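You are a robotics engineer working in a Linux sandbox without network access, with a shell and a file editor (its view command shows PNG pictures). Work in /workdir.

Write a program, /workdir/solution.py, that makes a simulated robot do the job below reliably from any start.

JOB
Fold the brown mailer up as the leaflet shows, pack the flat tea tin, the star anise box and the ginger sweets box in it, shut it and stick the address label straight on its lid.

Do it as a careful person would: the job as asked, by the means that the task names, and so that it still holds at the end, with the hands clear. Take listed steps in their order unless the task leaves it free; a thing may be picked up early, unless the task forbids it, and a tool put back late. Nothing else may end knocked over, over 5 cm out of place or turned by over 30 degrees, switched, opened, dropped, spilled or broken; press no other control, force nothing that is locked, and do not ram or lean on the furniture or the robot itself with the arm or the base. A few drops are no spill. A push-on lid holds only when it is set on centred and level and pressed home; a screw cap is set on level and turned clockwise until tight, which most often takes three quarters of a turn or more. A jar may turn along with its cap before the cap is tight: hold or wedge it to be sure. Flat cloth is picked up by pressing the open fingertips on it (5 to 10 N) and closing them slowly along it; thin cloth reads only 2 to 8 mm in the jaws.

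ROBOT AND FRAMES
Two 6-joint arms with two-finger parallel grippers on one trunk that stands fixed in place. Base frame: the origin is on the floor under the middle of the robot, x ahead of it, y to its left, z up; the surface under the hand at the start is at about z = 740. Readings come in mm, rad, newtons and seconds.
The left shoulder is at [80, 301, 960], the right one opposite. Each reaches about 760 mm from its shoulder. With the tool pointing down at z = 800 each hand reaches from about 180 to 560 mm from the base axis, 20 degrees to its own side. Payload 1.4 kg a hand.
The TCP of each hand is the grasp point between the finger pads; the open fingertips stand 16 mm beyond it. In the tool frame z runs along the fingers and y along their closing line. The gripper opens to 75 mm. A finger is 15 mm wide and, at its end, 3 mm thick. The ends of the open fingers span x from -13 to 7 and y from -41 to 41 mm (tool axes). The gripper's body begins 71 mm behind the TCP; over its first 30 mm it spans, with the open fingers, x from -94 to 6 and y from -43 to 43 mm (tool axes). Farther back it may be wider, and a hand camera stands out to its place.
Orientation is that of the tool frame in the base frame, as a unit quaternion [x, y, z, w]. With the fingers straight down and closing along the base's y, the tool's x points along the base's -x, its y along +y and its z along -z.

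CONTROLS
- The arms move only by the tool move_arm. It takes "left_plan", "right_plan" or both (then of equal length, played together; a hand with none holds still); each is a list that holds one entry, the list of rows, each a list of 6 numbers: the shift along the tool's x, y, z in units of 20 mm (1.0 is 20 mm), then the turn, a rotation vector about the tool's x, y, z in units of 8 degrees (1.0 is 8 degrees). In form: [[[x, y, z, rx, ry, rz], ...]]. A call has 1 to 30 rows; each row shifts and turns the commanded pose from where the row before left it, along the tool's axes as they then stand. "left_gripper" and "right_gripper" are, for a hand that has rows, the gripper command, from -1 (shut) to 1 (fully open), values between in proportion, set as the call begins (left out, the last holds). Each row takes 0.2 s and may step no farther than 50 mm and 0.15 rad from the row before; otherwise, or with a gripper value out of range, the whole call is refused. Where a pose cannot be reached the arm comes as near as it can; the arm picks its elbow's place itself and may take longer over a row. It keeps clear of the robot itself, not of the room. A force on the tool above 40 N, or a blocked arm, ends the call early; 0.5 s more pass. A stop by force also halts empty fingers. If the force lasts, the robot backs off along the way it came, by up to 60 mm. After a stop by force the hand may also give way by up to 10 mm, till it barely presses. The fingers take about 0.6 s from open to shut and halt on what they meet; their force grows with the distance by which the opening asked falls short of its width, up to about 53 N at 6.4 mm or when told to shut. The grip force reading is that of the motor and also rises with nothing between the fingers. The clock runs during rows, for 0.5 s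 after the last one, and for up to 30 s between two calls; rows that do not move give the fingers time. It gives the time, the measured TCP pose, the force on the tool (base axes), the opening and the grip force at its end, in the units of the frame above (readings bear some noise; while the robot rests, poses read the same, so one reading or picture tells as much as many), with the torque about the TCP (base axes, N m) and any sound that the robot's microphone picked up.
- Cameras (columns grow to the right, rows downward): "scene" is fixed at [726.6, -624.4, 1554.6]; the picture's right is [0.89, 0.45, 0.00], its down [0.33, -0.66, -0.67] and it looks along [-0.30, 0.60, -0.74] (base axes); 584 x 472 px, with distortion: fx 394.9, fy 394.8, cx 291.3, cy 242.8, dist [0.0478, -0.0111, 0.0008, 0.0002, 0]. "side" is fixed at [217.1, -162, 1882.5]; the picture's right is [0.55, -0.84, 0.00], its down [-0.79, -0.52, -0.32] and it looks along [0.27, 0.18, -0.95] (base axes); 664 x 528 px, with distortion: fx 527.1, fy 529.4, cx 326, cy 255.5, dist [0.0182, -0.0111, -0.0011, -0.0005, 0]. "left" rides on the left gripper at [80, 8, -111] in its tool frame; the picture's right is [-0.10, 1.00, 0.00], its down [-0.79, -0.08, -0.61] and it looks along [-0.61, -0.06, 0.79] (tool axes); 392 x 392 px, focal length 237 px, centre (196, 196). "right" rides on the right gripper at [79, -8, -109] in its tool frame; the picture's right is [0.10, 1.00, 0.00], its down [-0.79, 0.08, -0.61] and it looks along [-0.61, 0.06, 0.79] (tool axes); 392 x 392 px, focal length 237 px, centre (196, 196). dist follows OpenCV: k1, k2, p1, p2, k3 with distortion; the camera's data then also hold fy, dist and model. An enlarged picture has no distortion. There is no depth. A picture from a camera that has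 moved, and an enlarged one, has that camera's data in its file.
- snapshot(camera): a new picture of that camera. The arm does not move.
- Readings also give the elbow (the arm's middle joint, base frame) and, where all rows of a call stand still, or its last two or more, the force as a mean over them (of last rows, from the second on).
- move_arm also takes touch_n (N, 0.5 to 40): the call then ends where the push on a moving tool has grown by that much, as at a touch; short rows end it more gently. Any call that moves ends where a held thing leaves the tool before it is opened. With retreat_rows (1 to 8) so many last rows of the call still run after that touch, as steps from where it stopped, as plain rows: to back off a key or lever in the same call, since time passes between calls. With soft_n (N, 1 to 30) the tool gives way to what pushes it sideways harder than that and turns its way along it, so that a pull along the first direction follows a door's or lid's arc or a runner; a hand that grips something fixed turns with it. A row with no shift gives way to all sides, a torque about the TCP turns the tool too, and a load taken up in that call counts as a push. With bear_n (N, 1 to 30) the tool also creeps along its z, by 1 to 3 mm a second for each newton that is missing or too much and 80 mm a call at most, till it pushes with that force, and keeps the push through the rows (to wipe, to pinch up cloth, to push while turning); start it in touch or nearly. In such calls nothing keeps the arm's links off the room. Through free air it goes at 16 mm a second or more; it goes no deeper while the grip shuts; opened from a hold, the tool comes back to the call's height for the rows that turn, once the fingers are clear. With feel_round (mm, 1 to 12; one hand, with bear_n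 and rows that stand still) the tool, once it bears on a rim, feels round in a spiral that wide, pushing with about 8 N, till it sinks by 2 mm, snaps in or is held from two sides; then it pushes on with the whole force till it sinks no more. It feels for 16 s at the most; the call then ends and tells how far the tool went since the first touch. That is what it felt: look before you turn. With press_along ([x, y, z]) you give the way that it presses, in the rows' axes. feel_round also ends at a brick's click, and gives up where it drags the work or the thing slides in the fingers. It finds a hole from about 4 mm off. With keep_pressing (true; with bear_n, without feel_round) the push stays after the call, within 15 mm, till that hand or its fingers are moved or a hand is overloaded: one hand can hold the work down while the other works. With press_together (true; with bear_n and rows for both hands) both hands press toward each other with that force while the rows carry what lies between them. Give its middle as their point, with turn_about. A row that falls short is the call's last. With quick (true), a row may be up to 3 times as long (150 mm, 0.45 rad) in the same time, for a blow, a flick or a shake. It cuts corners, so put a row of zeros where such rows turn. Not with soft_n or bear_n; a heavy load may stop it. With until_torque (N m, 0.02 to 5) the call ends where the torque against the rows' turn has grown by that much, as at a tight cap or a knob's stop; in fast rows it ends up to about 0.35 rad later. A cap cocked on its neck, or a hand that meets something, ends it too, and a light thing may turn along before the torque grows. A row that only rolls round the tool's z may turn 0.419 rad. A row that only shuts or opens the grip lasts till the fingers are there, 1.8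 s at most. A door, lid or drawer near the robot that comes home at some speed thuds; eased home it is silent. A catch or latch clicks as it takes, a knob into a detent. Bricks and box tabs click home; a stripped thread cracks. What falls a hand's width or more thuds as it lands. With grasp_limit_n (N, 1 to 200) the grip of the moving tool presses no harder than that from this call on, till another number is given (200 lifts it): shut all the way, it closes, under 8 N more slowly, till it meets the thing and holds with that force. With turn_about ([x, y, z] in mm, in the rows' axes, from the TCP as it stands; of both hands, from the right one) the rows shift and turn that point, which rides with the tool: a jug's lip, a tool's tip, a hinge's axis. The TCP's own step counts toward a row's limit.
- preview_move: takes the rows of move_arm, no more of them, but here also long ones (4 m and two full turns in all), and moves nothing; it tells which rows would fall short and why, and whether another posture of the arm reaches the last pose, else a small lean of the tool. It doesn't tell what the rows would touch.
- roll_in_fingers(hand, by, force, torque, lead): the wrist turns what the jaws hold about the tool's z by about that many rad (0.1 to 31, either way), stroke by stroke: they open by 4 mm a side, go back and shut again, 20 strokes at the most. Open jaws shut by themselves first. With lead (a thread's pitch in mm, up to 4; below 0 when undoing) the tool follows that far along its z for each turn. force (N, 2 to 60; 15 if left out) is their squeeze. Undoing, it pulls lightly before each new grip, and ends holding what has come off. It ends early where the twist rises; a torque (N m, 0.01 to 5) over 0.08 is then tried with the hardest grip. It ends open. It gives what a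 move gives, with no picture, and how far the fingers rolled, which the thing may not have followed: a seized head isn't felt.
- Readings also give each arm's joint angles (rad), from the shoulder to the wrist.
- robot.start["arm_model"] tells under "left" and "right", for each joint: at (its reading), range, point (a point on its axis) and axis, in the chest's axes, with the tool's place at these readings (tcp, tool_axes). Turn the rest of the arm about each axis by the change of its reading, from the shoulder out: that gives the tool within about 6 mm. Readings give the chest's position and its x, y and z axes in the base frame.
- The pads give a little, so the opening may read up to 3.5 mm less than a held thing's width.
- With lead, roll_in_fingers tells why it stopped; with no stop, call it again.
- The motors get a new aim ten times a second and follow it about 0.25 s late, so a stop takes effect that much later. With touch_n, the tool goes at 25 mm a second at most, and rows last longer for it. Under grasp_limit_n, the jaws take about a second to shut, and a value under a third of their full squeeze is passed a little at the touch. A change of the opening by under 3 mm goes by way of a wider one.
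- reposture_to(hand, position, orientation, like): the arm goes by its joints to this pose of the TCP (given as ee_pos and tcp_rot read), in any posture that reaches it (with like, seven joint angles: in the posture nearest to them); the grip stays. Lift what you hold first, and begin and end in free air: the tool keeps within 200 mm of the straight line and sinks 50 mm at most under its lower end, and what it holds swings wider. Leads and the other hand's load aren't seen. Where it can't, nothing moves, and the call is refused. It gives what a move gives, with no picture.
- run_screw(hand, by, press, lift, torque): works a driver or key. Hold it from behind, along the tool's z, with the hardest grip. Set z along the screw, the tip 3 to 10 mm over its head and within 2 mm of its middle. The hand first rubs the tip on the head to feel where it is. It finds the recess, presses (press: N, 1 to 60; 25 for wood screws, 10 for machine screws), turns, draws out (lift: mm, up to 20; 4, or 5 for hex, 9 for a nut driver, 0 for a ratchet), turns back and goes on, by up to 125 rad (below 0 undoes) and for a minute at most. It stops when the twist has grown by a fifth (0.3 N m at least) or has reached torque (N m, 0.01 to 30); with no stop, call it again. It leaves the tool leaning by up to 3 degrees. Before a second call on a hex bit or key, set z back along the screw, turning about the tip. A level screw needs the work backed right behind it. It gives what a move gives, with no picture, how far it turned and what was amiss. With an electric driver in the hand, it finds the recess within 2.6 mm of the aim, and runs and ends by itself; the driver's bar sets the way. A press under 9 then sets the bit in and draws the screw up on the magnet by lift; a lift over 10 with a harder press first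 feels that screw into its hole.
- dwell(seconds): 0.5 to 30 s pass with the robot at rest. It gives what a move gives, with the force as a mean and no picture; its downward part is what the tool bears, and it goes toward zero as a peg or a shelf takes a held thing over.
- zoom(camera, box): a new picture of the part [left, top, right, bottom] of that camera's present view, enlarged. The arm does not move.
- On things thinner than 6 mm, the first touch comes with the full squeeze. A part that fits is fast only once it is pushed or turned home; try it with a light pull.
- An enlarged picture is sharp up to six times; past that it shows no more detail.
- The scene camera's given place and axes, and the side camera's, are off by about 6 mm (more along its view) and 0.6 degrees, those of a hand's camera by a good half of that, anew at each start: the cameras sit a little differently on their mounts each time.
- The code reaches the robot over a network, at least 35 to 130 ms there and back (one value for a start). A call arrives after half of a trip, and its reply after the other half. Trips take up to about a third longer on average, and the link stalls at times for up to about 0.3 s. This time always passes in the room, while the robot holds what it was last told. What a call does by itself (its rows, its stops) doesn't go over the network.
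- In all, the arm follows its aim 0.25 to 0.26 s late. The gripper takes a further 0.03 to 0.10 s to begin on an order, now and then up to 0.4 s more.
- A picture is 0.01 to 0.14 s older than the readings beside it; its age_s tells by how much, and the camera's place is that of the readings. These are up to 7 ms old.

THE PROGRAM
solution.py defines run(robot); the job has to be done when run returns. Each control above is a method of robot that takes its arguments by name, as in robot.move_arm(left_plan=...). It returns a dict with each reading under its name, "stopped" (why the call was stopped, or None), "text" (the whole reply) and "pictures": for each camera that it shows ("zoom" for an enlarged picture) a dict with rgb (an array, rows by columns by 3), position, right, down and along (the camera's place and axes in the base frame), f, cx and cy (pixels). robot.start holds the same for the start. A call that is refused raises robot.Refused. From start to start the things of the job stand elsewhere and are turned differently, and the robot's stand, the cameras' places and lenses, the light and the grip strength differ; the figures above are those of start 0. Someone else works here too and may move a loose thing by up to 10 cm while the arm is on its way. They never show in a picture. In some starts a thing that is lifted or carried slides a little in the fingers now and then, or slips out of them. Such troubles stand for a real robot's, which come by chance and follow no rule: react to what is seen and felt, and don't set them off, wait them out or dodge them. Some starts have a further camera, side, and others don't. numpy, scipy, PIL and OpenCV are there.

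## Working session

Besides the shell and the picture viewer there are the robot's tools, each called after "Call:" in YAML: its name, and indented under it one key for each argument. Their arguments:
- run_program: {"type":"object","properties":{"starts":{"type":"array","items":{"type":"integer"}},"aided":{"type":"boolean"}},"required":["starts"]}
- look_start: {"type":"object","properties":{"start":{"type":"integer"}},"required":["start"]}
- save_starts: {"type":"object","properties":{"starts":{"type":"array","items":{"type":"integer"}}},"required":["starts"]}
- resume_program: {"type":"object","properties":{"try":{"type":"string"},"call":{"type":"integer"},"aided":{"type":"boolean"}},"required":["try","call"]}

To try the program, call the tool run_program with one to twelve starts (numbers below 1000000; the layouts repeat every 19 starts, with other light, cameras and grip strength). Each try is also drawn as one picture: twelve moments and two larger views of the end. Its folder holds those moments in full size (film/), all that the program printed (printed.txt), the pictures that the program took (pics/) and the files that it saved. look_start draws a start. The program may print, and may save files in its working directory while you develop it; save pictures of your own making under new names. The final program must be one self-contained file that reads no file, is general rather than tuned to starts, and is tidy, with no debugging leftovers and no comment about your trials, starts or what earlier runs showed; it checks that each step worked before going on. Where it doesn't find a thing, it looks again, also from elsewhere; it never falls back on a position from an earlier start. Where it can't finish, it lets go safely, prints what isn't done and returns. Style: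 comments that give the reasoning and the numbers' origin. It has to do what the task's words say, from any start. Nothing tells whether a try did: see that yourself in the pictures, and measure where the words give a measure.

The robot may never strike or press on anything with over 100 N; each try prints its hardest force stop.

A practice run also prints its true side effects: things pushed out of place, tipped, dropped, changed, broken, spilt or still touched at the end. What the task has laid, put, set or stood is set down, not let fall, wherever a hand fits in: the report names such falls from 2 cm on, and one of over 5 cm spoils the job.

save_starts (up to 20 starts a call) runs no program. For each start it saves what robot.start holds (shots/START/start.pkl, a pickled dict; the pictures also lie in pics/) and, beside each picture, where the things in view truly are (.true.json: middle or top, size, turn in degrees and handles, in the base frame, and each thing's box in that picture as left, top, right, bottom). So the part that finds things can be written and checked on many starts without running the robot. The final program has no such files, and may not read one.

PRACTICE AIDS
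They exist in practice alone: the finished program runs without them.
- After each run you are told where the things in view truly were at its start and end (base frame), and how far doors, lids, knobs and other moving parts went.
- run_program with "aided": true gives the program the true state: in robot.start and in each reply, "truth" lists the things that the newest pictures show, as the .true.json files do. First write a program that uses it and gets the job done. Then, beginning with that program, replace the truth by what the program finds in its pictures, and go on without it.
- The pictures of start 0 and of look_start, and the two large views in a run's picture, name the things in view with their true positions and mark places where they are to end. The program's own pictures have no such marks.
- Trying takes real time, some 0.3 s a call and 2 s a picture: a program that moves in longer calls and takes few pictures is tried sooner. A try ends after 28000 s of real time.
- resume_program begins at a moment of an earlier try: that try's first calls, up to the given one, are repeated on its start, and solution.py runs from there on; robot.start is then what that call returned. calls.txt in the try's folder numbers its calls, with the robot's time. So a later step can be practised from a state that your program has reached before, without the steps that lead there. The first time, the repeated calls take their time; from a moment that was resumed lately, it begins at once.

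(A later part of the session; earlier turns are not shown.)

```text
truly, at the end (base frame, mm): brown mailer middle [427.0, 95.0, 742.0], turned -84.0 degrees; flat tea tin middle [342.0, 443.0, 748.0], turned -63.0 degrees; brown mailer inside top [431.0, 95.0, 743.0], turned -84.0 degrees; star anise box middle [574.0, 407.0, 748.0], turned 133.0 degrees; ginger sweets box middle [701.0, 406.0, 748.0], turned -62.0 degrees; address label middle [501.0, -246.0, 815.0], turned -93.0 degrees; brown mailer right lid wing middle [624.0, 8.0, 742.0], turned to 0.1 degrees (shut 90.0, open 0.0); brown mailer lid middle [612.0, 115.0, 741.0], turned to 0.0 degrees (shut 90.0, open 0.0); brown mailer tuck flap middle [699.0, 124.0, 741.0], turned to 0.1 degrees (shut 90.0, open 0.0); brown mailer back wall middle [521.0, 105.0, 741.0], turned to -0.0 degrees (shut 90.0, open 0.0); brown mailer right back ear middle [532.0, -11.0, 742.0], turned to 0.1 degrees (shut 90.0, open 0.0); brown mailer left lid wing middle [600.0, 222.0, 745.0], turned to 8.5 degrees (shut 90.0, open 0.0); brown mailer left back ear middle [507.0, 220.0, 742.0], turned to 0.0 degrees (shut 90.0, open 0.0); brown mailer right outer wall middle [441.0, -32.0, 742.0], turned to 0.0 degrees (shut 90.0, open 0.0); brown mailer right wall top middle [445.0, -70.0, 742.0], turned to 0.2 degrees (shut 90.0, open 0.0); brown mailer right inner wall middle [449.0, -107.0, 742.0], turned to 0.0 degrees (shut 90.0, open 0.0)
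truly, parts that move: brown mailer right front ear turns from 90 (shut) to 0 (open) degrees: -0 at the start, -0 to 0.1 on the way, 0.1 at the end; brown mailer right outer wall turns from 90 (shut) to 0 (open) degrees: -0 at the start, -0 to -0 on the way, 0 at the end; brown mailer right wall top turns from 90 (shut) to 0 (open) degrees: 0 at the start, 0 to 0.3 on the way, 0.2 at the end; brown mailer right inner wall turns from 90 (shut) to 0 (open) degrees: 0 at the start, 0 to 0 on the way, 0 at the end; brown mailer front wall turns from 90 (shut) to 0 (open) degrees: 0 at the start, 0 to 0.1 on the way, 0.1 at the end; brown mailer right back ear turns from 90 (shut) to 0 (open) degrees: 0 at the start, 0 to 0.1 on the way, 0.1 at the end; brown mailer back wall turns from 90 (shut) to 0 (open) degrees: -0 at the start, -0 to -0 on the way, -0 at the end; brown mailer left front ear turns from 90 (shut) to 0 (open) degrees: -0 at the start, -0 to 0.1 on the way, 0.1 at the end
tag 232059-1987
#139 look lift_w: 426,89,-84 sh 86 Lwing=8
TROUBLE raise_walls the left hand can't reach [601. 282. 763.] ['ensure', 'start_back', 'ensure', 'start_front', 'lift_wing', 'travel']
#140 == end t=302: box 427,95,742 y-84 Lwing=8
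 real 291 cpu 30

start 68: the program ran to its end; ended at 318 s after 123 calls; force stops 1, the hardest at 40 N; side effects: none; picture: runs/055_start68/film.png
truly, at the start (base frame, mm): brown mailer middle [459.0, 90.0, 742.0], turned -118.0 degrees; flat tea tin middle [569.0, 395.0, 748.0], turned 111.0 degrees; brown mailer inside top [462.0, 88.0, 743.0], turned -118.0 degrees; star anise box middle [414.0, 466.0, 748.0], turned 112.0 degrees; ginger sweets box middle [760.0, 323.0, 748.0], turned -29.0 degrees; address label middle [452.0, -264.0, 815.0], turned -110.0 degrees; brown mailer right front ear middle [322.0, 32.0, 741.0], turned to 0.0 degrees (shut 90.0, open 0.0); brown mailer right inner wall middle [362.0, -88.0, 742.0], turned to 0.0 degrees (shut 90.0, open 0.0); brown mailer right wall top middle [380.0, -56.0, 742.0], turned to -0.0 degrees (shut 90.0, open 0.0); brown mailer right outer wall middle [398.0, -22.0, 742.0], turned to 0.0 degrees (shut 90.0, open 0.0); brown mailer front wall middle [377.0, 135.0, 742.0], turned to 0.0 degrees (shut 90.0, open 0.0); brown mailer right back ear middle [484.0, -56.0, 742.0], turned to 0.0 degrees (shut 90.0, open 0.0); brown mailer back wall middle [541.0, 46.0, 742.0], turned to 0.0 degrees (shut 90.0, open 0.0); label feeder middle [488.0, -277.0, 777.0], turned -110.0 degrees; brown mailer right lid wing middle [571.0, -93.0, 742.0], turned to 0.0 degrees (shut 90.0, open 0.0); brown mailer left front ear middle [433.0, 236.0, 742.0], turned to 0.0 degrees (shut 90.0, open 0.0)
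truly, at the end (base frame, mm): brown mailer middle [459.0, 90.0, 742.0], turned -118.0 degrees; flat tea tin middle [569.0, 395.0, 748.0], turned 111.0 degrees; brown mailer inside top [462.0, 88.0, 743.0], turned -118.0 degrees; star anise box middle [414.0, 466.0, 748.0], turned 112.0 degrees; ginger sweets box middle [760.0, 323.0, 748.0], turned -29.0 degrees; address label middle [452.0, -264.0, 815.0], turned -110.0 degrees; brown mailer right inner wall middle [362.0, -88.0, 742.0], turned to 0.0 degrees (shut 90.0, open 0.0); brown mailer right wall top middle [380.0, -56.0, 742.0], turned to -0.0 degrees (shut 90.0, open 0.0); brown mailer right outer wall middle [398.0, -22.0, 742.0], turned to 0.0 degrees (shut 90.0, open 0.0); brown mailer right front ear middle [322.0, 32.0, 741.0], turned to 0.0 degrees (shut 90.0, open 0.0); brown mailer left front ear middle [433.0, 236.0, 742.0], turned to 0.0 degrees (shut 90.0, open 0.0); brown mailer right back ear middle [484.0, -56.0, 742.0], turned to 0.0 degrees (shut 90.0, open 0.0); brown mailer front wall middle [377.0, 135.0, 742.0], turned to 0.0 degrees (shut 90.0, open 0.0); brown mailer left wall top middle [538.0, 236.0, 742.0], turned to 0.0 degrees (shut 90.0, open 0.0); brown mailer left inner wall middle [555.0, 269.0, 741.0], turned to 0.0 degrees (shut 90.0, open 0.0); brown mailer left outer wall middle [520.0, 203.0, 742.0], turned to -0.0 degrees (shut 90.0, open 0.0)
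truly, parts that move: brown mailer right front ear turns from 90 (shut) to 0 (open) degrees: 0 at the start, 0 to 0 on the way, 0 at the end; brown mailer right inner wall turns from 90 (shut) to 0 (open) degrees: 0 at the start, 0 to 0 on the way, 0 at the end; brown mailer right wall top turns from 90 (shut) to 0 (open) degrees: -0 at the start, -0 to -0 on the way, -0 at the end; brown mailer right outer wall turns from 90 (shut) to 0 (open) degrees: 0 at the start, 0 to 0 on the way, 0 at the end; brown mailer front wall turns from 90 (shut) to 0 (open) degrees: 0 at the start, 0 to 0 on the way, 0 at the end; brown mailer right back ear turns from 90 (shut) to 0 (open) degrees: 0 at the start, 0 to 0 on the way, 0 at the end; brown mailer back wall turns from 90 (shut) to 0 (open) degrees: 0 at the start, 0 to 0 on the way, 0 at the end; brown mailer right lid wing turns from 90 (shut) to 0 (open) degrees: 0 at the start, 0 to 0 on the way, 0 at the end
tag 232058-1121
    found ginger err 1,1,1 sh 69
TROUBLE lay_out the ginger sweets box could not be picked up ['clear_table', 'transfer', 'take']
#123 == end t=318: box 459,90,742 y-118
 real 263 cpu 29

start 70: the program ran to its end; ended at 1165 s after 504 calls; force stops 0; side effects: none; picture: runs/055_start70/film.png
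truly, at the start (base frame, mm): brown mailer middle [415.0, 121.0, 741.0], turned -56.0 degrees; flat tea tin middle [324.0, 440.0, 748.0], turned 125.0 degrees; brown mailer inside top [419.0, 123.0, 743.0], turned -56.0 degrees; star anise box middle [439.0, 518.0, 748.0], turned 131.0 degrees; ginger sweets box middle [440.0, 415.0, 748.0], turned 176.0 degrees; address label middle [313.0, -247.0, 815.0], turned -99.0 degrees; label feeder middle [351.0, -253.0, 777.0], turned -99.0 degrees; brown mailer left inner wall middle [303.0, 290.0, 741.0], turned to 0.0 degrees (shut 90.0, open 0.0); brown mailer left wall top middle [323.0, 259.0, 741.0], turned to 0.0 degrees (shut 90.0, open 0.0); brown mailer left outer wall middle [344.0, 227.0, 741.0], turned to -0.0 degrees (shut 90.0, open 0.0); brown mailer left back ear middle [427.0, 269.0, 741.0], turned to 0.0 degrees (shut 90.0, open 0.0); brown mailer left front ear middle [274.0, 166.0, 741.0], turned to -0.0 degrees (shut 90.0, open 0.0); brown mailer left lid wing middle [510.0, 313.0, 741.0], turned to 0.0 degrees (shut 90.0, open 0.0); brown mailer back wall middle [493.0, 173.0, 741.0], turned to -0.0 degrees (shut 90.0, open 0.0); brown mailer front wall middle [338.0, 69.0, 741.0], turned to 0.0 degrees (shut 90.0, open 0.0); mailer leaflet middle [680.0, -327.0, 873.0], turned -109.0 degrees
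truly, at the end (base frame, mm): brown mailer middle [398.0, 103.0, 741.0], turned -74.0 degrees; flat tea tin middle [404.0, 72.0, 751.0], turned 106.0 degrees; brown mailer inside top [402.0, 104.0, 743.0], turned -74.0 degrees; star anise box middle [387.0, 133.0, 751.0], turned 106.0 degrees; ginger sweets box middle [395.0, 105.0, 768.0], turned 106.0 degrees; address label middle [313.0, -247.0, 815.0], turned -99.0 degrees; brown mailer left wall top middle [373.0, 189.0, 811.0], turned to 81.8 degrees (shut 90.0, open 0.0); brown mailer left lid wing middle [371.0, 181.0, 796.0], turned to 88.9 degrees (shut 90.0, open 0.0); brown mailer right wall top middle [423.0, 16.0, 811.0], turned to 81.2 degrees (shut 90.0, open 0.0); brown mailer left front ear middle [341.0, 180.0, 775.0], turned to 89.5 degrees (shut 90.0, open 0.0); brown mailer left outer wall middle [372.0, 193.0, 776.0], turned to 89.7 degrees (shut 90.0, open 0.0); brown mailer left inner wall middle [374.0, 186.0, 778.0], turned to 97.6 degrees (shut 90.0, open 0.0); brown mailer tuck flap middle [345.0, 87.0, 801.0], turned to 99.8 degrees (shut 90.0, open 0.0); brown mailer right lid wing middle [417.0, 23.0, 796.0], turned to 89.2 degrees (shut 90.0, open 0.0); brown mailer right front ear middle [392.0, 7.0, 775.0], turned to 89.5 degrees (shut 90.0, open 0.0); brown mailer left back ear middle [404.0, 198.0, 774.0], turned to 89.5 degrees (shut 90.0, open 0.0)
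truly, parts that move: brown mailer left inner wall turns from 90 (shut) to 0 (open) degrees: 0 at the start, -0.1 to 110.5 on the way, 97.6 at the end; brown mailer left wall top turns from 90 (shut) to 0 (open) degrees: 0 at the start, 0 to 98.3 on the way, 81.8 at the end; brown mailer left outer wall turns from 90 (shut) to 0 (open) degrees: -0 at the start, -0 to 90.4 on the way, 89.7 at the end; brown mailer left back ear turns from 90 (shut) to 0 (open) degrees: 0 at the start, -22.1 to 144.8 on the way, 89.5 at the end; brown mailer left front ear turns from 90 (shut) to 0 (open) degrees: -0 at the start, -12 to 152.6 on the way, 89.5 at the end; brown mailer left lid wing turns from 90 (shut) to 0 (open) degrees: 0 at the start, 0 to 143 on the way, 88.9 at the end; brown mailer back wall turns from 90 (shut) to 0 (open) degrees: -0 at the start, -0.4 to 106.9 on the way, 91.1 at the end; brown mailer front wall turns from 90 (shut) to 0 (open) degrees: 0 at the start, 0 to 142.1 on the way, 89.5 at the end
tag 232059-9488
    r hold the front wall cost max 113.2 at 0, mean 90.2
TROUBLE shut the right hand has no room to hold the front wall ['ensure', 'close_lid', 'grip_front', 'best', 'checked']
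#504 == end t=1165: box 398,103,741 y-74 back=91 flap=100 front=90 LBear=90 LFear=90 Lliner=98 Lrim=82 Lwall=90 Lwing=89 lid=78 RBear=90 RFear=90 Rliner=98 Rrim=81 Rwall=90 Rwing=89
 real 1512 cpu 160

start 71: the program ran to its end; ended at 1279 s after 557 calls; force stops 0; side effects: none; picture: runs/055_start71/film.png
truly, at the start (base frame, mm): brown mailer middle [430.0, -9.0, 741.0], turned -54.0 degrees; flat tea tin middle [415.0, 314.0, 748.0], turned 75.0 degrees; brown mailer inside top [434.0, -7.0, 743.0], turned -54.0 degrees; star anise box middle [641.0, 396.0, 748.0], turned 110.0 degrees; ginger sweets box middle [612.0, 282.0, 748.0], turned -71.0 degrees; address label middle [378.0, -316.0, 815.0], turned -55.0 degrees; label feeder middle [410.0, -294.0, 777.0], turned -55.0 degrees; brown mailer right front ear middle [424.0, -157.0, 741.0], turned to -0.0 degrees (shut 90.0, open 0.0); brown mailer right inner wall middle [549.0, -173.0, 741.0], turned to 0.0 degrees (shut 90.0, open 0.0); brown mailer front wall middle [355.0, -63.0, 741.0], turned to 0.0 degrees (shut 90.0, open 0.0); brown mailer right wall top middle [528.0, -143.0, 741.0], turned to 0.0 degrees (shut 90.0, open 0.0); brown mailer right outer wall middle [505.0, -113.0, 741.0], turned to -0.0 degrees (shut 90.0, open 0.0)
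truly, at the end (base frame, mm): brown mailer middle [388.0, 112.0, 741.0], turned -73.0 degrees; flat tea tin middle [393.0, 81.0, 751.0], turned 107.0 degrees; brown mailer inside top [391.0, 113.0, 743.0], turned -73.0 degrees; star anise box middle [376.0, 142.0, 751.0], turned 107.0 degrees; ginger sweets box middle [383.0, 115.0, 768.0], turned -74.0 degrees; address label middle [396.0, 87.0, 811.0], turned -74.0 degrees; brown mailer left wall top middle [361.0, 198.0, 811.0], turned to 83.1 degrees (shut 90.0, open 0.0); brown mailer left lid wing middle [364.0, 191.0, 784.0], turned to 89.1 degrees (shut 90.0, open 0.0); brown mailer left front ear middle [329.0, 188.0, 775.0], turned to 89.5 degrees (shut 90.0, open 0.0); brown mailer left outer wall middle [360.0, 201.0, 776.0], turned to 89.6 degrees (shut 90.0, open 0.0); brown mailer right wall top middle [414.0, 26.0, 811.0], turned to 81.3 degrees (shut 90.0, open 0.0); brown mailer left inner wall middle [362.0, 195.0, 777.0], turned to 96.3 degrees (shut 90.0, open 0.0); brown mailer left back ear middle [392.0, 207.0, 774.0], turned to 89.5 degrees (shut 90.0, open 0.0); brown mailer right front ear middle [382.0, 16.0, 775.0], turned to 89.5 degrees (shut 90.0, open 0.0); brown mailer right lid wing middle [412.0, 34.0, 784.0], turned to 90.6 degrees (shut 90.0, open 0.0); brown mailer lid middle [388.0, 112.0, 809.0], turned to 90.0 degrees (shut 90.0, open 0.0)
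truly, parts that move: brown mailer right front ear turns from 90 (shut) to 0 (open) degrees: -0 at the start, -12.3 to 150.6 on the way, 89.5 at the end; brown mailer right inner wall turns from 90 (shut) to 0 (open) degrees: 0 at the start, 0 to 109.9 on the way, 98 at the end; brown mailer front wall turns from 90 (shut) to 0 (open) degrees: 0 at the start, 0 to 142.3 on the way, 89.2 at the end; brown mailer right wall top turns from 90 (shut) to 0 (open) degrees: 0 at the start, 0 to 96.1 on the way, 81.3 at the end; brown mailer right outer wall turns from 90 (shut) to 0 (open) degrees: -0 at the start, -0.2 to 90.4 on the way, 89.7 at the end; brown mailer left front ear turns from 90 (shut) to 0 (open) degrees: -0 at the start, -12.3 to 149.6 on the way, 89.5 at the end; brown mailer left outer wall turns from 90 (shut) to 0 (open) degrees: -0 at the start, -0 to 90.4 on the way, 89.6 at the end; brown mailer left wall top turns from 90 (shut) to 0 (open) degrees: -0 at the start, -0.2 to 98.3 on the way, 83.1 at the end
tag 232058-9818
    label at [ 6.2  2.  -0.9] [99.3]
#556 == stick_label t=1278: box 388,112,741 y-73 flap=90
#557 == end t=1279: box 388,112,741 y-73 back=91 flap=90 front=89 LBear=90 LFear=90 Lliner=96 Lrim=83 Lwall=90 Lwing=89 lid=90 RBear=90 RFear=90 Rliner=98 Rrim=81 Rwall=90 Rwing=91
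 real 1672 cpu 183

start 72: the program ran to its end; ended at 1217 s after 506 calls; force stops 3, the hardest at 48 N; side effects: parcel front is still touched; picture: runs/055_start72/film.png
truly, at the start (base frame, mm): brown mailer middle [434.0, 121.0, 741.0], turned -132.0 degrees; flat tea tin middle [455.0, 430.0, 748.0], turned 75.0 degrees; brown mailer inside top [437.0, 118.0, 743.0], turned -132.0 degrees; star anise box middle [658.0, 333.0, 748.0], turned 83.0 degrees; ginger sweets box middle [711.0, 170.0, 748.0], turned -53.0 degrees; address label middle [513.0, -286.0, 815.0], turned -93.0 degrees; brown mailer right inner wall middle [298.0, -30.0, 741.0], turned to 0.0 degrees (shut 90.0, open 0.0); brown mailer right wall top middle [323.0, -3.0, 741.0], turned to -0.0 degrees (shut 90.0, open 0.0); brown mailer front wall middle [364.0, 183.0, 741.0], turned to 0.0 degrees (shut 90.0, open 0.0); brown mailer right outer wall middle [348.0, 26.0, 741.0], turned to -0.0 degrees (shut 90.0, open 0.0); brown mailer left front ear middle [443.0, 269.0, 741.0], turned to -0.0 degrees (shut 90.0, open 0.0); brown mailer right front ear middle [287.0, 96.0, 741.0], turned to -0.0 degrees (shut 90.0, open 0.0); brown mailer right back ear middle [425.0, -27.0, 741.0], turned to 0.0 degrees (shut 90.0, open 0.0); brown mailer left outer wall middle [519.0, 216.0, 741.0], turned to -0.0 degrees (shut 90.0, open 0.0); brown mailer left wall top middle [544.0, 244.0, 741.0], turned to 0.0 degrees (shut 90.0, open 0.0); brown mailer right lid wing middle [500.0, -83.0, 741.0], turned to 0.0 degrees (shut 90.0, open 0.0)
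truly, at the end (base frame, mm): brown mailer middle [379.0, 119.0, 742.0], turned -80.0 degrees; flat tea tin middle [331.0, 449.0, 748.0], turned 116.0 degrees; brown mailer inside top [382.0, 119.0, 743.0], turned -80.0 degrees; star anise box middle [572.0, 390.0, 748.0], turned 99.0 degrees; ginger sweets box middle [461.0, 453.0, 748.0], turned -71.0 degrees; address label middle [513.0, -286.0, 815.0], turned -93.0 degrees; brown mailer front wall middle [321.0, 108.0, 776.0], turned to 90.5 degrees (shut 90.0, open 0.0); brown mailer right front ear middle [363.0, 24.0, 774.0], turned to 88.2 degrees (shut 90.0, open 0.0); brown mailer right back ear middle [432.0, 32.0, 778.0], turned to 79.5 degrees (shut 90.0, open 0.0); brown mailer right outer wall middle [401.0, -7.0, 747.0], turned to 9.8 degrees (shut 90.0, open 0.0); brown mailer back wall middle [441.0, 130.0, 776.0], turned to 82.5 degrees (shut 90.0, open 0.0); brown mailer left front ear middle [330.0, 202.0, 774.0], turned to 89.0 degrees (shut 90.0, open 0.0); brown mailer right wall top middle [408.0, -43.0, 754.0], turned to 0.5 degrees (shut 90.0, open 0.0); brown mailer lid middle [452.0, 132.0, 867.0], turned to 0.8 degrees (shut 90.0, open 0.0); brown mailer left back ear middle [398.0, 217.0, 778.0], turned to 82.9 degrees (shut 90.0, open 0.0); brown mailer right lid wing middle [472.0, 26.0, 867.0], turned to -0.5 degrees (shut 90.0, open 0.0)
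truly, parts that move: brown mailer right inner wall turns from 90 (shut) to 0 (open) degrees: 0 at the start, 0 to 1.2 on the way, 0.7 at the end; brown mailer right wall top turns from 90 (shut) to 0 (open) degrees: -0 at the start, -0 to 1.1 on the way, 0.5 at the end; brown mailer front wall turns from 90 (shut) to 0 (open) degrees: 0 at the start, 0 to 142.5 on the way, 90.5 at the end; brown mailer right outer wall turns from 90 (shut) to 0 (open) degrees: -0 at the start, -1.3 to 12.3 on the way, 9.8 at the end; brown mailer left front ear turns from 90 (shut) to 0 (open) degrees: -0 at the start, -12.9 to 151.1 on the way, 89 at the end; brown mailer right front ear turns from 90 (shut) to 0 (open) degrees: -0 at the start, -12.9 to 150.2 on the way, 88.2 at the end; brown mailer right back ear turns from 90 (shut) to 0 (open) degrees: 0 at the start, -23.9 to 137.1 on the way, 79.5 at the end; brown mailer left outer wall turns from 90 (shut) to 0 (open) degrees: -0 at the start, -0 to 90.4 on the way, 15.4 at the end
tag 232058-7733
#505 look roll_l: 403,108,-80 sh 75 Lwall=16 Lrim=48 Lliner=44
TROUBLE fold_left the left liner's tabs did not click into their slots ['lock_side']
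#506 == end t=1217: box 379,119,742 y-80 back=82 front=90 LBear=83 LFear=89 Lliner=52 Lrim=41 Lwall=15 Lwing=29 RBear=80 RFear=88 Rwall=10
 real 1565 cpu 150

start 73: the program ran to its end; ended at 1110 s after 467 calls; force stops 3, the hardest at 43 N; side effects: parcel front is still touched; picture: runs/055_start73/film.png
truly, at the start (base frame, mm): brown mailer middle [362.0, -35.0, 741.0], turned -116.0 degrees; flat tea tin middle [620.0, 282.0, 748.0], turned 18.0 degrees; brown mailer inside top [366.0, -36.0, 743.0], turned -116.0 degrees; star anise box middle [306.0, 282.0, 748.0], turned 158.0 degrees; ginger sweets box middle [665.0, 58.0, 748.0], turned -6.0 degrees; address label middle [294.0, -424.0, 815.0], turned -66.0 degrees; brown mailer left front ear middle [330.0, 110.0, 741.0], turned to -0.0 degrees (shut 90.0, open 0.0); brown mailer right outer wall middle [306.0, -150.0, 741.0], turned to -0.0 degrees (shut 90.0, open 0.0); brown mailer left outer wall middle [418.0, 81.0, 741.0], turned to -0.0 degrees (shut 90.0, open 0.0); brown mailer right wall top middle [290.0, -184.0, 741.0], turned to 0.0 degrees (shut 90.0, open 0.0); brown mailer front wall middle [278.0, 6.0, 741.0], turned to 0.0 degrees (shut 90.0, open 0.0); brown mailer left wall top middle [434.0, 115.0, 741.0], turned to 0.0 degrees (shut 90.0, open 0.0); brown mailer right front ear middle [229.0, -99.0, 741.0], turned to -0.0 degrees (shut 90.0, open 0.0); brown mailer right inner wall middle [274.0, -218.0, 741.0], turned to 0.0 degrees (shut 90.0, open 0.0); brown mailer left inner wall middle [450.0, 148.0, 741.0], turned to 0.0 degrees (shut 90.0, open 0.0); brown mailer right back ear middle [395.0, -179.0, 741.0], turned to 0.0 degrees (shut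 90.0, open 0.0)
truly, at the end (base frame, mm): brown mailer middle [399.0, 113.0, 741.0], turned -80.0 degrees; flat tea tin middle [532.0, 378.0, 748.0], turned 99.0 degrees; brown mailer inside top [403.0, 113.0, 743.0], turned -80.0 degrees; star anise box middle [334.0, 441.0, 748.0], turned 116.0 degrees; ginger sweets box middle [454.0, 463.0, 748.0], turned -69.0 degrees; address label middle [294.0, -424.0, 815.0], turned -66.0 degrees; brown mailer front wall middle [340.0, 102.0, 776.0], turned to 89.9 degrees (shut 90.0, open 0.0); brown mailer right front ear middle [382.0, 18.0, 775.0], turned to 88.1 degrees (shut 90.0, open 0.0); brown mailer right back ear middle [452.0, 27.0, 778.0], turned to 82.0 degrees (shut 90.0, open 0.0); brown mailer right outer wall middle [421.0, -13.0, 747.0], turned to 8.6 degrees (shut 90.0, open 0.0); brown mailer back wall middle [461.0, 124.0, 776.0], turned to 82.0 degrees (shut 90.0, open 0.0); brown mailer left front ear middle [351.0, 196.0, 775.0], turned to 89.5 degrees (shut 90.0, open 0.0); brown mailer right wall top middle [427.0, -50.0, 752.0], turned to 0.7 degrees (shut 90.0, open 0.0); brown mailer left inner wall middle [380.0, 217.0, 816.0], turned to 72.8 degrees (shut 90.0, open 0.0); brown mailer lid middle [474.0, 126.0, 867.0], turned to 0.2 degrees (shut 90.0, open 0.0); brown mailer left back ear middle [420.0, 210.0, 778.0], turned to 85.2 degrees (shut 90.0, open 0.0)
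truly, parts that move: brown mailer left front ear turns from 90 (shut) to 0 (open) degrees: -0 at the start, -13.1 to 151.6 on the way, 89.5 at the end; brown mailer right outer wall turns from 90 (shut) to 0 (open) degrees: -0 at the start, -0.1 to 12.4 on the way, 8.6 at the end; brown mailer left outer wall turns from 90 (shut) to 0 (open) degrees: -0 at the start, -0.1 to 90.4 on the way, 69.7 at the end; brown mailer right wall top turns from 90 (shut) to 0 (open) degrees: 0 at the start, 0 to 1.1 on the way, 0.7 at the end; brown mailer front wall turns from 90 (shut) to 0 (open) degrees: 0 at the start, 0 to 142.7 on the way, 89.9 at the end; brown mailer left wall top turns from 90 (shut) to 0 (open) degrees: 0 at the start, 0 to 71 on the way, 35.5 at the end; brown mailer right front ear turns from 90 (shut) to 0 (open) degrees: -0 at the start, -13.1 to 150 on the way, 88.1 at the end; brown mailer right inner wall turns from 90 (shut) to 0 (open) degrees: 0 at the start, 0 to 1 on the way, 0.9 at the end
tag 232059-8459
#466 look roll_l: 406,121,-80 sh 48 ERR -10,-0,0 Lwall=60 Lrim=51 Lliner=51/73
TROUBLE fold_left the left liner's tabs did not click into their slots ['lock_side']
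#467 == end t=1110: box 399,113,741 y-80 back=82 front=90 LBear=85 LFear=90 Lliner=73 Lrim=36 Lwall=70 Lwing=9 RBear=82 RFear=88 Rwall=9
 real 1415 cpu 141

start 74: the program ran to its end; ended at 1079 s after 468 calls; force stops 15, the hardest at 54 N; side effects: parcel front is still touched; picture: runs/055_start74/film.png
truly, at the start (base frame, mm): brown mailer middle [348.0, 15.0, 741.0], turned -107.0 degrees; flat tea tin middle [253.0, 345.0, 748.0], turned 9.0 degrees; brown mailer inside top [352.0, 14.0, 743.0], turned -107.0 degrees; star anise box middle [552.0, 203.0, 748.0], turned 147.0 degrees; ginger sweets box middle [369.0, 388.0, 748.0], turned 150.0 degrees; address label middle [456.0, -252.0, 815.0], turned -115.0 degrees; brown mailer front wall middle [259.0, 42.0, 741.0], turned to 0.0 degrees (shut 90.0, open 0.0); brown mailer right front ear middle [226.0, -70.0, 741.0], turned to -0.0 degrees (shut 90.0, open 0.0); brown mailer left front ear middle [294.0, 153.0, 741.0], turned to -0.0 degrees (shut 90.0, open 0.0); brown mailer left inner wall middle [407.0, 209.0, 741.0], turned to 0.0 degrees (shut 90.0, open 0.0); brown mailer left wall top middle [396.0, 173.0, 741.0], turned to 0.0 degrees (shut 90.0, open 0.0); brown mailer left outer wall middle [385.0, 137.0, 741.0], turned to -0.0 degrees (shut 90.0, open 0.0); brown mailer right outer wall middle [311.0, -108.0, 741.0], turned to -0.0 degrees (shut 90.0, open 0.0); brown mailer right wall top middle [300.0, -144.0, 741.0], turned to 0.0 degrees (shut 90.0, open 0.0); brown mailer back wall middle [438.0, -12.0, 741.0], turned to -0.0 degrees (shut 90.0, open 0.0); brown mailer right inner wall middle [289.0, -179.0, 741.0], turned to 0.0 degrees (shut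 90.0, open 0.0)
truly, at the end (base frame, mm): brown mailer middle [402.0, 105.0, 742.0], turned -79.0 degrees; flat tea tin middle [536.0, 377.0, 748.0], turned 100.0 degrees; brown mailer inside top [406.0, 105.0, 743.0], turned -79.0 degrees; star anise box middle [457.0, 456.0, 748.0], turned 112.0 degrees; ginger sweets box middle [340.0, 437.0, 748.0], turned 116.0 degrees; address label middle [456.0, -252.0, 815.0], turned -115.0 degrees; brown mailer front wall middle [344.0, 94.0, 776.0], turned to 90.0 degrees (shut 90.0, open 0.0); brown mailer right front ear middle [387.0, 9.0, 775.0], turned to 87.6 degrees (shut 90.0, open 0.0); brown mailer right back ear middle [455.0, 21.0, 777.0], turned to 85.8 degrees (shut 90.0, open 0.0); brown mailer right outer wall middle [426.0, -20.0, 749.0], turned to 11.8 degrees (shut 90.0, open 0.0); brown mailer back wall middle [464.0, 116.0, 776.0], turned to 83.6 degrees (shut 90.0, open 0.0); brown mailer left front ear middle [354.0, 187.0, 775.0], turned to 89.5 degrees (shut 90.0, open 0.0); brown mailer right wall top middle [433.0, -57.0, 757.0], turned to 0.7 degrees (shut 90.0, open 0.0); brown mailer left inner wall middle [383.0, 209.0, 815.0], turned to 74.2 degrees (shut 90.0, open 0.0); brown mailer lid middle [475.0, 118.0, 867.0], turned to -0.7 degrees (shut 90.0, open 0.0); brown mailer left back ear middle [421.0, 203.0, 777.0], turned to 83.9 degrees (shut 90.0, open 0.0)
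truly, parts that move: brown mailer front wall turns from 90 (shut) to 0 (open) degrees: 0 at the start, 0 to 143.1 on the way, 90 at the end; brown mailer right front ear turns from 90 (shut) to 0 (open) degrees: -0 at the start, -14 to 149.2 on the way, 87.6 at the end; brown mailer left front ear turns from 90 (shut) to 0 (open) degrees: -0 at the start, -14 to 152.9 on the way, 89.5 at the end; brown mailer left inner wall turns from 90 (shut) to 0 (open) degrees: 0 at the start, -0.1 to 125.6 on the way, 74.2 at the end; brown mailer left wall top turns from 90 (shut) to 0 (open) degrees: 0 at the start, 0 to 60.8 on the way, 34.2 at the end; brown mailer left outer wall turns from 90 (shut) to 0 (open) degrees: -0 at the start, -0 to 90.9 on the way, 60.7 at the end; brown mailer right outer wall turns from 90 (shut) to 0 (open) degrees: -0 at the start, -0.1 to 12.9 on the way, 11.8 at the end; brown mailer right wall top turns from 90 (shut) to 0 (open) degrees: 0 at the start, 0 to 1.2 on the way, 0.7 at the end
tag 232058-4648
#467 look roll_l: 404,108,-80 sh 70 Lwall=51 Lrim=60 Lliner=46/74
TROUBLE fold_left the left liner's tabs did not click into their slots ['lock_side']
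#468 == end t=1079: box 402,105,742 y-79 back=84 front=90 LBear=84 LFear=90 Lliner=74 Lrim=34 Lwall=61 Lwing=17 RBear=86 RFear=88 Rwall=12
 real 1371 cpu 128
```

```bash
cd /workdir && ls && wc -l src/*.py && ls runs | tail -30
```

```text
__pycache__
dry.py
dry2.py
ed.py
exp
jumps.py
lib.py
looks
mk.sh
mont.py
old
pics
runs
sheet.py
shots
solution.py
src
st.py
start0
state
tr.py
tt.py
v
wp.sh
zs.sh
    10 src/00_head.py
   126 src/10_geom.py
    81 src/20_mailer.py
   114 src/30_vision.py
   107 src/35_things.py
   111 src/40_arm.py
   135 src/45_room.py
   150 src/47_track.py
   195 src/50_rig.py
   191 src/55_sight.py
   169 src/60_hands.py
   190 src/65_goods.py
   201 src/70_fold.py
    77 src/75_lid.py
   130 src/78_label.py
   113 src/80_job.py
  2100 total
052_start50
052_start56
053_start38
053_start40
053_start41
053_start42
053_start43
053_start47
053_start50
053_start56
054_start38
054_start40
054_start41
054_start42
054_start43
054_start47
054_start50
054_start56
055_start58
055_start61
055_start63
055_start64
055_start65
055_start67
055_start68
055_start70
055_start71
055_start72
055_start73
055_start74
```

```bash
cd /workdir && cat src/70_fold.py src/80_job.py
```

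```text
# ---------------------------------------------------------------- folding the tray

LOCKED_SIDE = {"front ear": 90.0, "back ear": 90.0, "wall": 90.0, "rim": 83.0, "liner": 97.0}


class Folder(Packer):
    def ensure(self, name, least, step, *arguments):
        """Repeat a step till this crease is seen to stand at the least angle that will do."""
        for _ in range(4):
            if self.angles[name] < least:
                step(*arguments)
        if self.angles[name] < least:
            raise Trouble(f"the {name} would not stay folded")

    def tipped(self, panel, angles):
        """The state in which a panel next to the floor stays flat on the table and all the rest rises."""
        angles = {**self.angles, **angles}
        return self.place @ inverse(folded(angles)[panel]), angles

    def lift_wing(self, side):
        s, wing = SIGN[side], side + " wing"
        for overtravel in (10, 12, 8, 14, 10, 12):
            self.hold(OTHER[side], "lid", [(-s * x, 195) for x in (0, 25, 50)], force=16)
            way_in, before = self.pry_wing(side, s, overtravel), self.place
            self.look({wing: 12})
            if self.angles[wing] > 7.5:
                way_in = self.place @ inverse(before) @ way_in
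                self.travel(side, way_in[0], opening=0)
                self.go(side, *way_in[1:], step=7)
                return
        raise Trouble("no edge of the blank came off the table")

    def start_front(self, side):
        s, wing = SIGN[side], side + " wing"
        self.lift_wing(side)
        sag = {wing: self.angles[wing] + 5, "lid": 3, "back": 6}
        states = [self.bent()] + [self.tipped("front", {**sag, "front": a}) for a in range(0, 56, 5)]
        states[1:1] = [self.bent(**{name: (a + self.angles.get(name, 0)) / 2 for name, a in sag.items()})]
        self.hold(OTHER[side], "front", [(s * 30, -80)], states)
        self.sweep(side, [(s * x, 197) for x in (134, 128, 122, 116)], states, (1.5, 1.8), back_to=4, start=self.arms[side].goal)
        self.look({"front": 15}, lying="front")

    def start_back(self, side):
        """Held down by its bent front, the blank stands up like a seesaw, and a finger gets under its far end."""
        s = SIGN[side]
        if self.angles["front"] >= 10:
            self.place, self.angles = self.tipped("front", {})
            self.hold(OTHER[side], "front", [(s * 30, -80)])
            self.look({"front": 15}, lying="front")
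        self.ensure("front", 10, self.start_front, side)
        flat = self.place @ folded(self.angles)["front"]
        self.approach(side, self.stroke(side, 3 * [(s * 62, 256)], [(flat, {**self.angles, "back": a}) for a in (12, 20, 30)])[0])
        self.let_go(OTHER[side])
        self.place = flat
        self.angles.update(front=self.angles["front"] + 6, back=0.0, lid=0.0)
        self.push_back(side, 105, start=self.arms[side].goal)

    def push_back(self, side, end, start=None):
        s, rest = SIGN[side], self.angles["back"]
        states = [self.bent(back=max(rest, 12))] + [self.bent(back=a, lid=8) for a in np.linspace(rest + 12, end, 10)]
        panel, spot = ("floor", (-s * 40, -10)) if end < 120 else (OTHER[side] + " wall", (-s * 135, -25))
        if end > 100:
            self.hold(OTHER[side], panel, [spot], states, force=18, lean=45)
        spots = [(s * 62, np.interp(angles["back"], (106, 135), (256, 140))) for _, angles in states]
        self.crease(side, "back", spots, states, (1.5, 2.4 if end < 120 else 8), start=start)

    def push_front(self, side, end):
        s = SIGN[side]
        states = [self.bent(front=a) for a in np.linspace(self.angles["front"], end, 8)]
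        if end < 120:
            self.hold(OTHER[side], "floor", [(-s * 25, -10)], states, force=20, lean=45)
            self.crease(side, "front", [(s * 68, y) for y in (-123, -120, -118)], states, (6, 8))
        else:
            self.hold(OTHER[side], OTHER[side] + " wall", [(-s * 102, 25)], states, force=20, lean=45)
            self.crease(side, "front", [(-s * 5, -112)], states, (2, 12))

    def crease(self, side, name, spots, states, push, start=None):
        end = states[-1][1][name]
        self.farthest[name] = max(self.farthest.get(name, 0), end if end > 120 else end - 14)
        rest = min(springs_back_to(self.farthest[name]), end)
        back_to = sum(angles[name] < rest - 6 for _, angles in states[1:])
        self.sweep(side, spots, states, push, back_to, wait=CREEP * (end > 120), start=start)
        self.look({name: rest})

    def push_ear(self, side, wall, end):
        s, t, ear = SIGN[side], 1 if wall == "back" else -1, f"{side} {wall} ear"
        # The path rises as if the wall leant outward: an ear that is pressed down jams on the floor.
        leans = self.angles[wall], min(self.angles[wall], 71 if wall == "back" else 85)
        # An ear that a hand has brushed may stand farther out than is seen.
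        first = self.angles[ear] - 8
        states = [self.bent(**{ear: a, wall: np.interp(a, (0, 35), leans)}) for a in (first, *np.linspace(first + 12, end, 11))]
        self.crease(side, ear, [(s * 134, t * 83)], states, (2.5, 3.3))

    def grip_front(self, side, later=()):
        """Pinch the front wall upright, with room for the mailer's later states too."""
        choices = [(x, a, s) for x in (30, 45) for a in range(-40, 56, 5) for s in (1, -1)]
        # In the packed box the fingertips stay above the goods.
        height = 44 if self.locked else 36
        grasps = [pose((SIGN[side] * x, -59.1, height)) @ turn(Y, SIGN[side] * a) @ hand((0, 0, 0), -Z, s * X) for x, a, s in choices]
        self.park(OTHER[side])
        for _ in range(3):
            self.let_go(side)
            states = [(place, {**angles, "front": 90}) for place, angles in (self.bent(), *later)]
            T = self.best(side, [[place @ G for place, _ in states] for G in grasps], 4, "hold the front wall", ["front"],
                          [((a - 45) / 14) ** 2 for _, a, _ in choices], states)[0]
            outward = pose(-35 * np.cos(np.radians(self.angles["front"])) * self.place[:3, 1])
            self.travel(side, pose(55 * Z) @ outward @ T, opening=44)
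            self.holding[side] = 22, [50 * Z - 20 * T[:3, 2]]
            if self.go(side, outward @ T, T, step=12) and self.pinch(side):
                return self.look({"front": 90})
            self.let_go(side)
            self.look({"front": 85})
        raise Trouble("the front wall could not be pinched")

    def pinch(self, side):
        """Shut the fingers, and tell whether one thickness of card is between them; it reads about 2 mm."""
        self.set_opening(side, 0, grasp_limit_n=200)
        note("pinch", side)
        return 0.8 < self.arms[side].opening < 6

    def fold_ears(self, side):
        """Turn one side's ears in. Then tilt the box onto that side, which bends its wall up off the table."""
        s = SIGN[side]
        tilts = [WORK_PLACE @ pose(-1.2 * s * a * X) @ turn(Y, s * a, (s * 93.3, 0, 0)) for a in (0, 20, 40, 20, 0)]
        self.grip_front(OTHER[side], [(place, self.angles) for place in tilts])
        if self.angles[OTHER[side] + " back ear"] < 45:
            # While no ear props the back wall, a fresh crease pushes it over; a short stroke loosens the crease.
            self.ensure(side + " back ear", 5, self.push_ear, side, "back", 58)
        for wall in ("back", "front"):
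            self.ensure(f"{side} {wall} ear", 68, self.push_ear, side, wall, 138)
        self.ensure(side + " wall", 8, self.carry, OTHER[side], tilts, {side + " wall": 13})

    def raise_side(self, side):
        s, wall, rim, liner = SIGN[side], side + " wall", side + " rim", side + " liner"
        states = [self.bent(**{wall: a}) for a in np.linspace(self.angles[wall], 92, 7)]
        self.crease(side, wall, [(s * 222, -10)], states, (1.5, 2.2))

    def roll(self, side, opening, leans):
        """Stand a side wall up and turn its liner inward with one of the open fingers. Returns the poses of the stages.

        leans gives, for each turn of the liner against the wall, how far the hand leans outward.
        """
        s, wall, rim, liner = SIGN[side], side + " wall", side + " rim", side + " liner"
        rest, curl = self.angles[wall], self.angles.get(rim, 0) + self.angles.get(liner, 0)
        lean = np.interp(curl, list(leans), list(leans.values()))
        stages = [(w, curl, max(lean + (90 - w) / 4, 90 - w - curl)) for w in (rest - 5, (rest + 90) / 2, 90)]
        stages += [(90, a, out) for a, out in leans.items() if a > curl + 5]
        states = [self.bent(**{wall: w, rim: 0.6 * a, liner: 0.4 * a}) for w, a, _ in stages]
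        frames = [folded(angles)[liner] for _, angles in states]
        # While the wall is low, the liner's edge rests on the finger's tapering back and the tip stands off.
        tips = [pose(apply(F, (s * 211, 0, -0.45 * max(105 - w - a - out, 0)))) @ turn(Y, s * out)
                for F, (w, a, out) in zip(frames, stages)]
        choices = [(y, lean, flip) for y in (-16, -6, 4) for lean in (18, 25, 32, 39) for flip in (1, -1)]
        ways = [[self.place @ T @ pose((s * opening / 2, y, 0)) @ turn(X, lean) @ hand((0, 0, 0), -Z, flip * Y) for T in tips]
                for y, lean, flip in choices]
        way = self.best(side, ways, opening, "roll the liner over", (wall, rim, liner), [abs(c[0]) / 30 for c in choices], states)
        self.travel(side, way[0] @ pose(-20 * Z), opening=opening)
        self.go(side, *way[:3], step=8, swing=4)
        for T, F in zip(way[3:], frames[3:]):
            self.go(side, pressing(side, T, 6 * (self.place @ F)[:3, 2]), step=8, swing=4)
            note("roll", side)
        return way

    def roll_liner(self, side):
        s = SIGN[side]
        upright = self.roll(side, 60, {20: 42, 50: 33, 70: 28, 90: 22, 108: 12, 122: 0})[-1][:3, :3]

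        def astride(opening, z):
            return pose(apply(self.place, (s * (95 - opening / 2), -6, z)) - upright @ TIP, upright)

        self.heard = ""
        for opening, z in ((43, 50), (34, 42), (25, 34), (19, 27), (14, 21), (0, 16)):
            self.go(side, pressing(side, astride(max(opening, 9), z), -5 * Z), opening=opening, step=4, grasp_limit_n=15)
            note("roll", side)
        # The liner's edge now stands on the floor. Each squeeze lifts it and brings it nearer, till a wipe sets the tabs in.
        for squeeze in (12, 17, 21, 25, 28, 30):
            if self.heard.count("click") < 2:
                self.go(side, astride(16, 18), opening=16)
                self.go(side, astride(12, 30))
                self.go(side, astride(9, 30), opening=0, grasp_limit_n=squeeze)
                note("squeezed", side)
                self.go(side, pressing(side, astride(9, 20), -min(squeeze, 22) * Z), step=3)
                note("wiped", side)
        locked = self.heard.count("click") >= 2
        self.go(side, astride(9, 20), opening=24 if locked else 60, grasp_limit_n=200)
        self.holding[side] = 22 * locked, [65 * Z]
        if locked:
            self.locked.update({f"{side} {name}": a for name, a in LOCKED_SIDE.items()})
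            self.angles.update(self.locked)
        else:
            self.let_go(side)
            self.look({side + " wall": 70, side + " rim": 65, side + " liner": 45})

    def carry(self, side, places, expected={}):
        """Lift the box by the wall that this hand pinches, and take it through these places."""
        way = [pose(6 * Z) @ self.place, pose(6 * Z) @ places[0], *places]
        self.go(side, *(way @ inverse(self.place) @ self.arms[side].goal), step=12, swing=5)
        self.place = places[-1]
        self.look(expected)


# ---------------------------------------------------------------- the job

class Job(Labeller):
    def get_bearings(self):
        """Find everything and calibrate both arms on the blank; if that is moved meanwhile, begin again."""
        for attempt in range(3):
            self.place = None
            for arm in self.arms.values():
                arm.forget()
            try:
                self.park("right", "left")
                self.find_blank()
                place = self.place
                for side in SIDES:
                    # While the table is unknown the hand stays high and near the body.
                    self.calibrate(side, PERCH[side] + (30, -150, -110), PERCH[side] + (210, 150, -10), 3)
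                    self.survey(side, list(GOODS) if side == "left" else ["feeder", "leaflet"])
                    self.park(side)
                for side in SIDES:
                    middle = (place[:3, 3] + WORK_PLACE[:3, 3]) / 2
                    self.calibrate(side, middle + (-220, -220, 45), middle + (220, 220, 160), 10)
                    self.park(side)
                self.look()
                if within(self.place, place, 2.5, 1):
                    return
                raise Trouble("the blank does not lie still")
            except Trouble as trouble:
                note("again", trouble)
                if attempt == 2:
                    raise

    def raise_walls(self):
        self.ensure("back", 30, self.start_back, "left")
        self.ensure("front", 38, self.push_front, "left", 105)
        self.ensure("front", 77, self.push_front, "left", 149)
        self.ensure("back", 78, self.push_back, "left", 149)

    def turn_ears_in(self):
        self.fold_ears("right")
        self.fold_ears("left")

    def lock_side(self, side):
        self.ensure(side + " wall", 28, self.raise_side, side)
        for _ in range(3):
            # Unless the back stands upright, its ear's corner stands in the way of the rim.
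            if self.angles["back"] < 83:
                self.push_back(side, 94)
            self.roll_liner(side)
            if side + " liner" in self.locked:
                return
        raise Trouble(f"the {side} liner's tabs did not click into their slots")

    def fold_left(self):
        self.lock_side("left")

    def fold_right(self):
        self.set_opening("left", 0)
        self.park("right")
        # The right hand has to get in low between the feeder and the box.
        feeder, lane = obstacle("feeder", self.things["feeder"]), [(x, -20, 10) for x in (240, 280, 320)]
        places = [pose((x, y, 0)) @ WORK_PLACE @ turn(Z, a) for x in (-20, 0, 20) for y in (0, 20, 40, 60) for a in (0, -8, -16)]
        place = min(places, key=lambda T: sum(gap(T, WORK_PLACE)) + 3 * max(50 - feeder.distance(apply(T, lane)).min(), 0))
        self.carry("left", [place], {"right wall": 10})
        self.lock_side("right")
        self.park("right")
        self.carry("left", [PACK_PLACE])
        self.let_go("left")
        self.look()

    def pack_goods(self):
        for name, spot in PACKED.items():
            self.transfer(name, [self.place @ pose(spot)], 100 - spot[2])
        self.look()

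    def shut(self):
        for side in ("right", "left"):
            self.grip_front(OTHER[side], [self.bent(flap=75)] * (side == "left"))
            self.ensure(side + " wing", 72, self.push_wing, side, 140)
        self.ensure("lid", 84, self.close_lid, "left")

    def close_lid(self, side):
        if OTHER[side] not in self.holding:
            self.grip_front(OTHER[side], [self.bent(flap=75)])
        self.ensure("flap", 46, self.bend_flap, side)
        self.tuck(side)

    def give_up(self):
        """Set down what is carried, let go of the mailer and get the hands clear."""
        for side, arm in self.arms.items():
            try:
                if side == self.carrying:
                    self.go(side, pose((TABLE_Z - apply(arm.pose, TIP)[2]) * Z) @ arm.pose, step=8, touch_n=8)
                    self.go(side, pose(4 * Z) @ arm.goal, opening=arm.opening + 10)
                self.park(side)
            except (Trouble, self.robot.Refused) as trouble:
                print(f"The {side} hand stays where it is: {trouble}.")


def run(robot):
    job = Job(robot)
    steps = {"finding the things": [job.get_bearings],
             "folding the mailer up": [job.lay_out, job.raise_walls, job.turn_ears_in, job.fold_left, job.fold_right],
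             "packing it": [job.pack_goods], "shutting it": [job.shut], "sticking the label on": [job.stick_label]}
    try:
        for name in list(steps):
            for step in steps[name]:
                step()
            del steps[name]
    except (Trouble, robot.Refused) as trouble:
        job.give_up()
        print(f"Stopped, as {trouble}. Not done: {', '.join(steps)}.")
```

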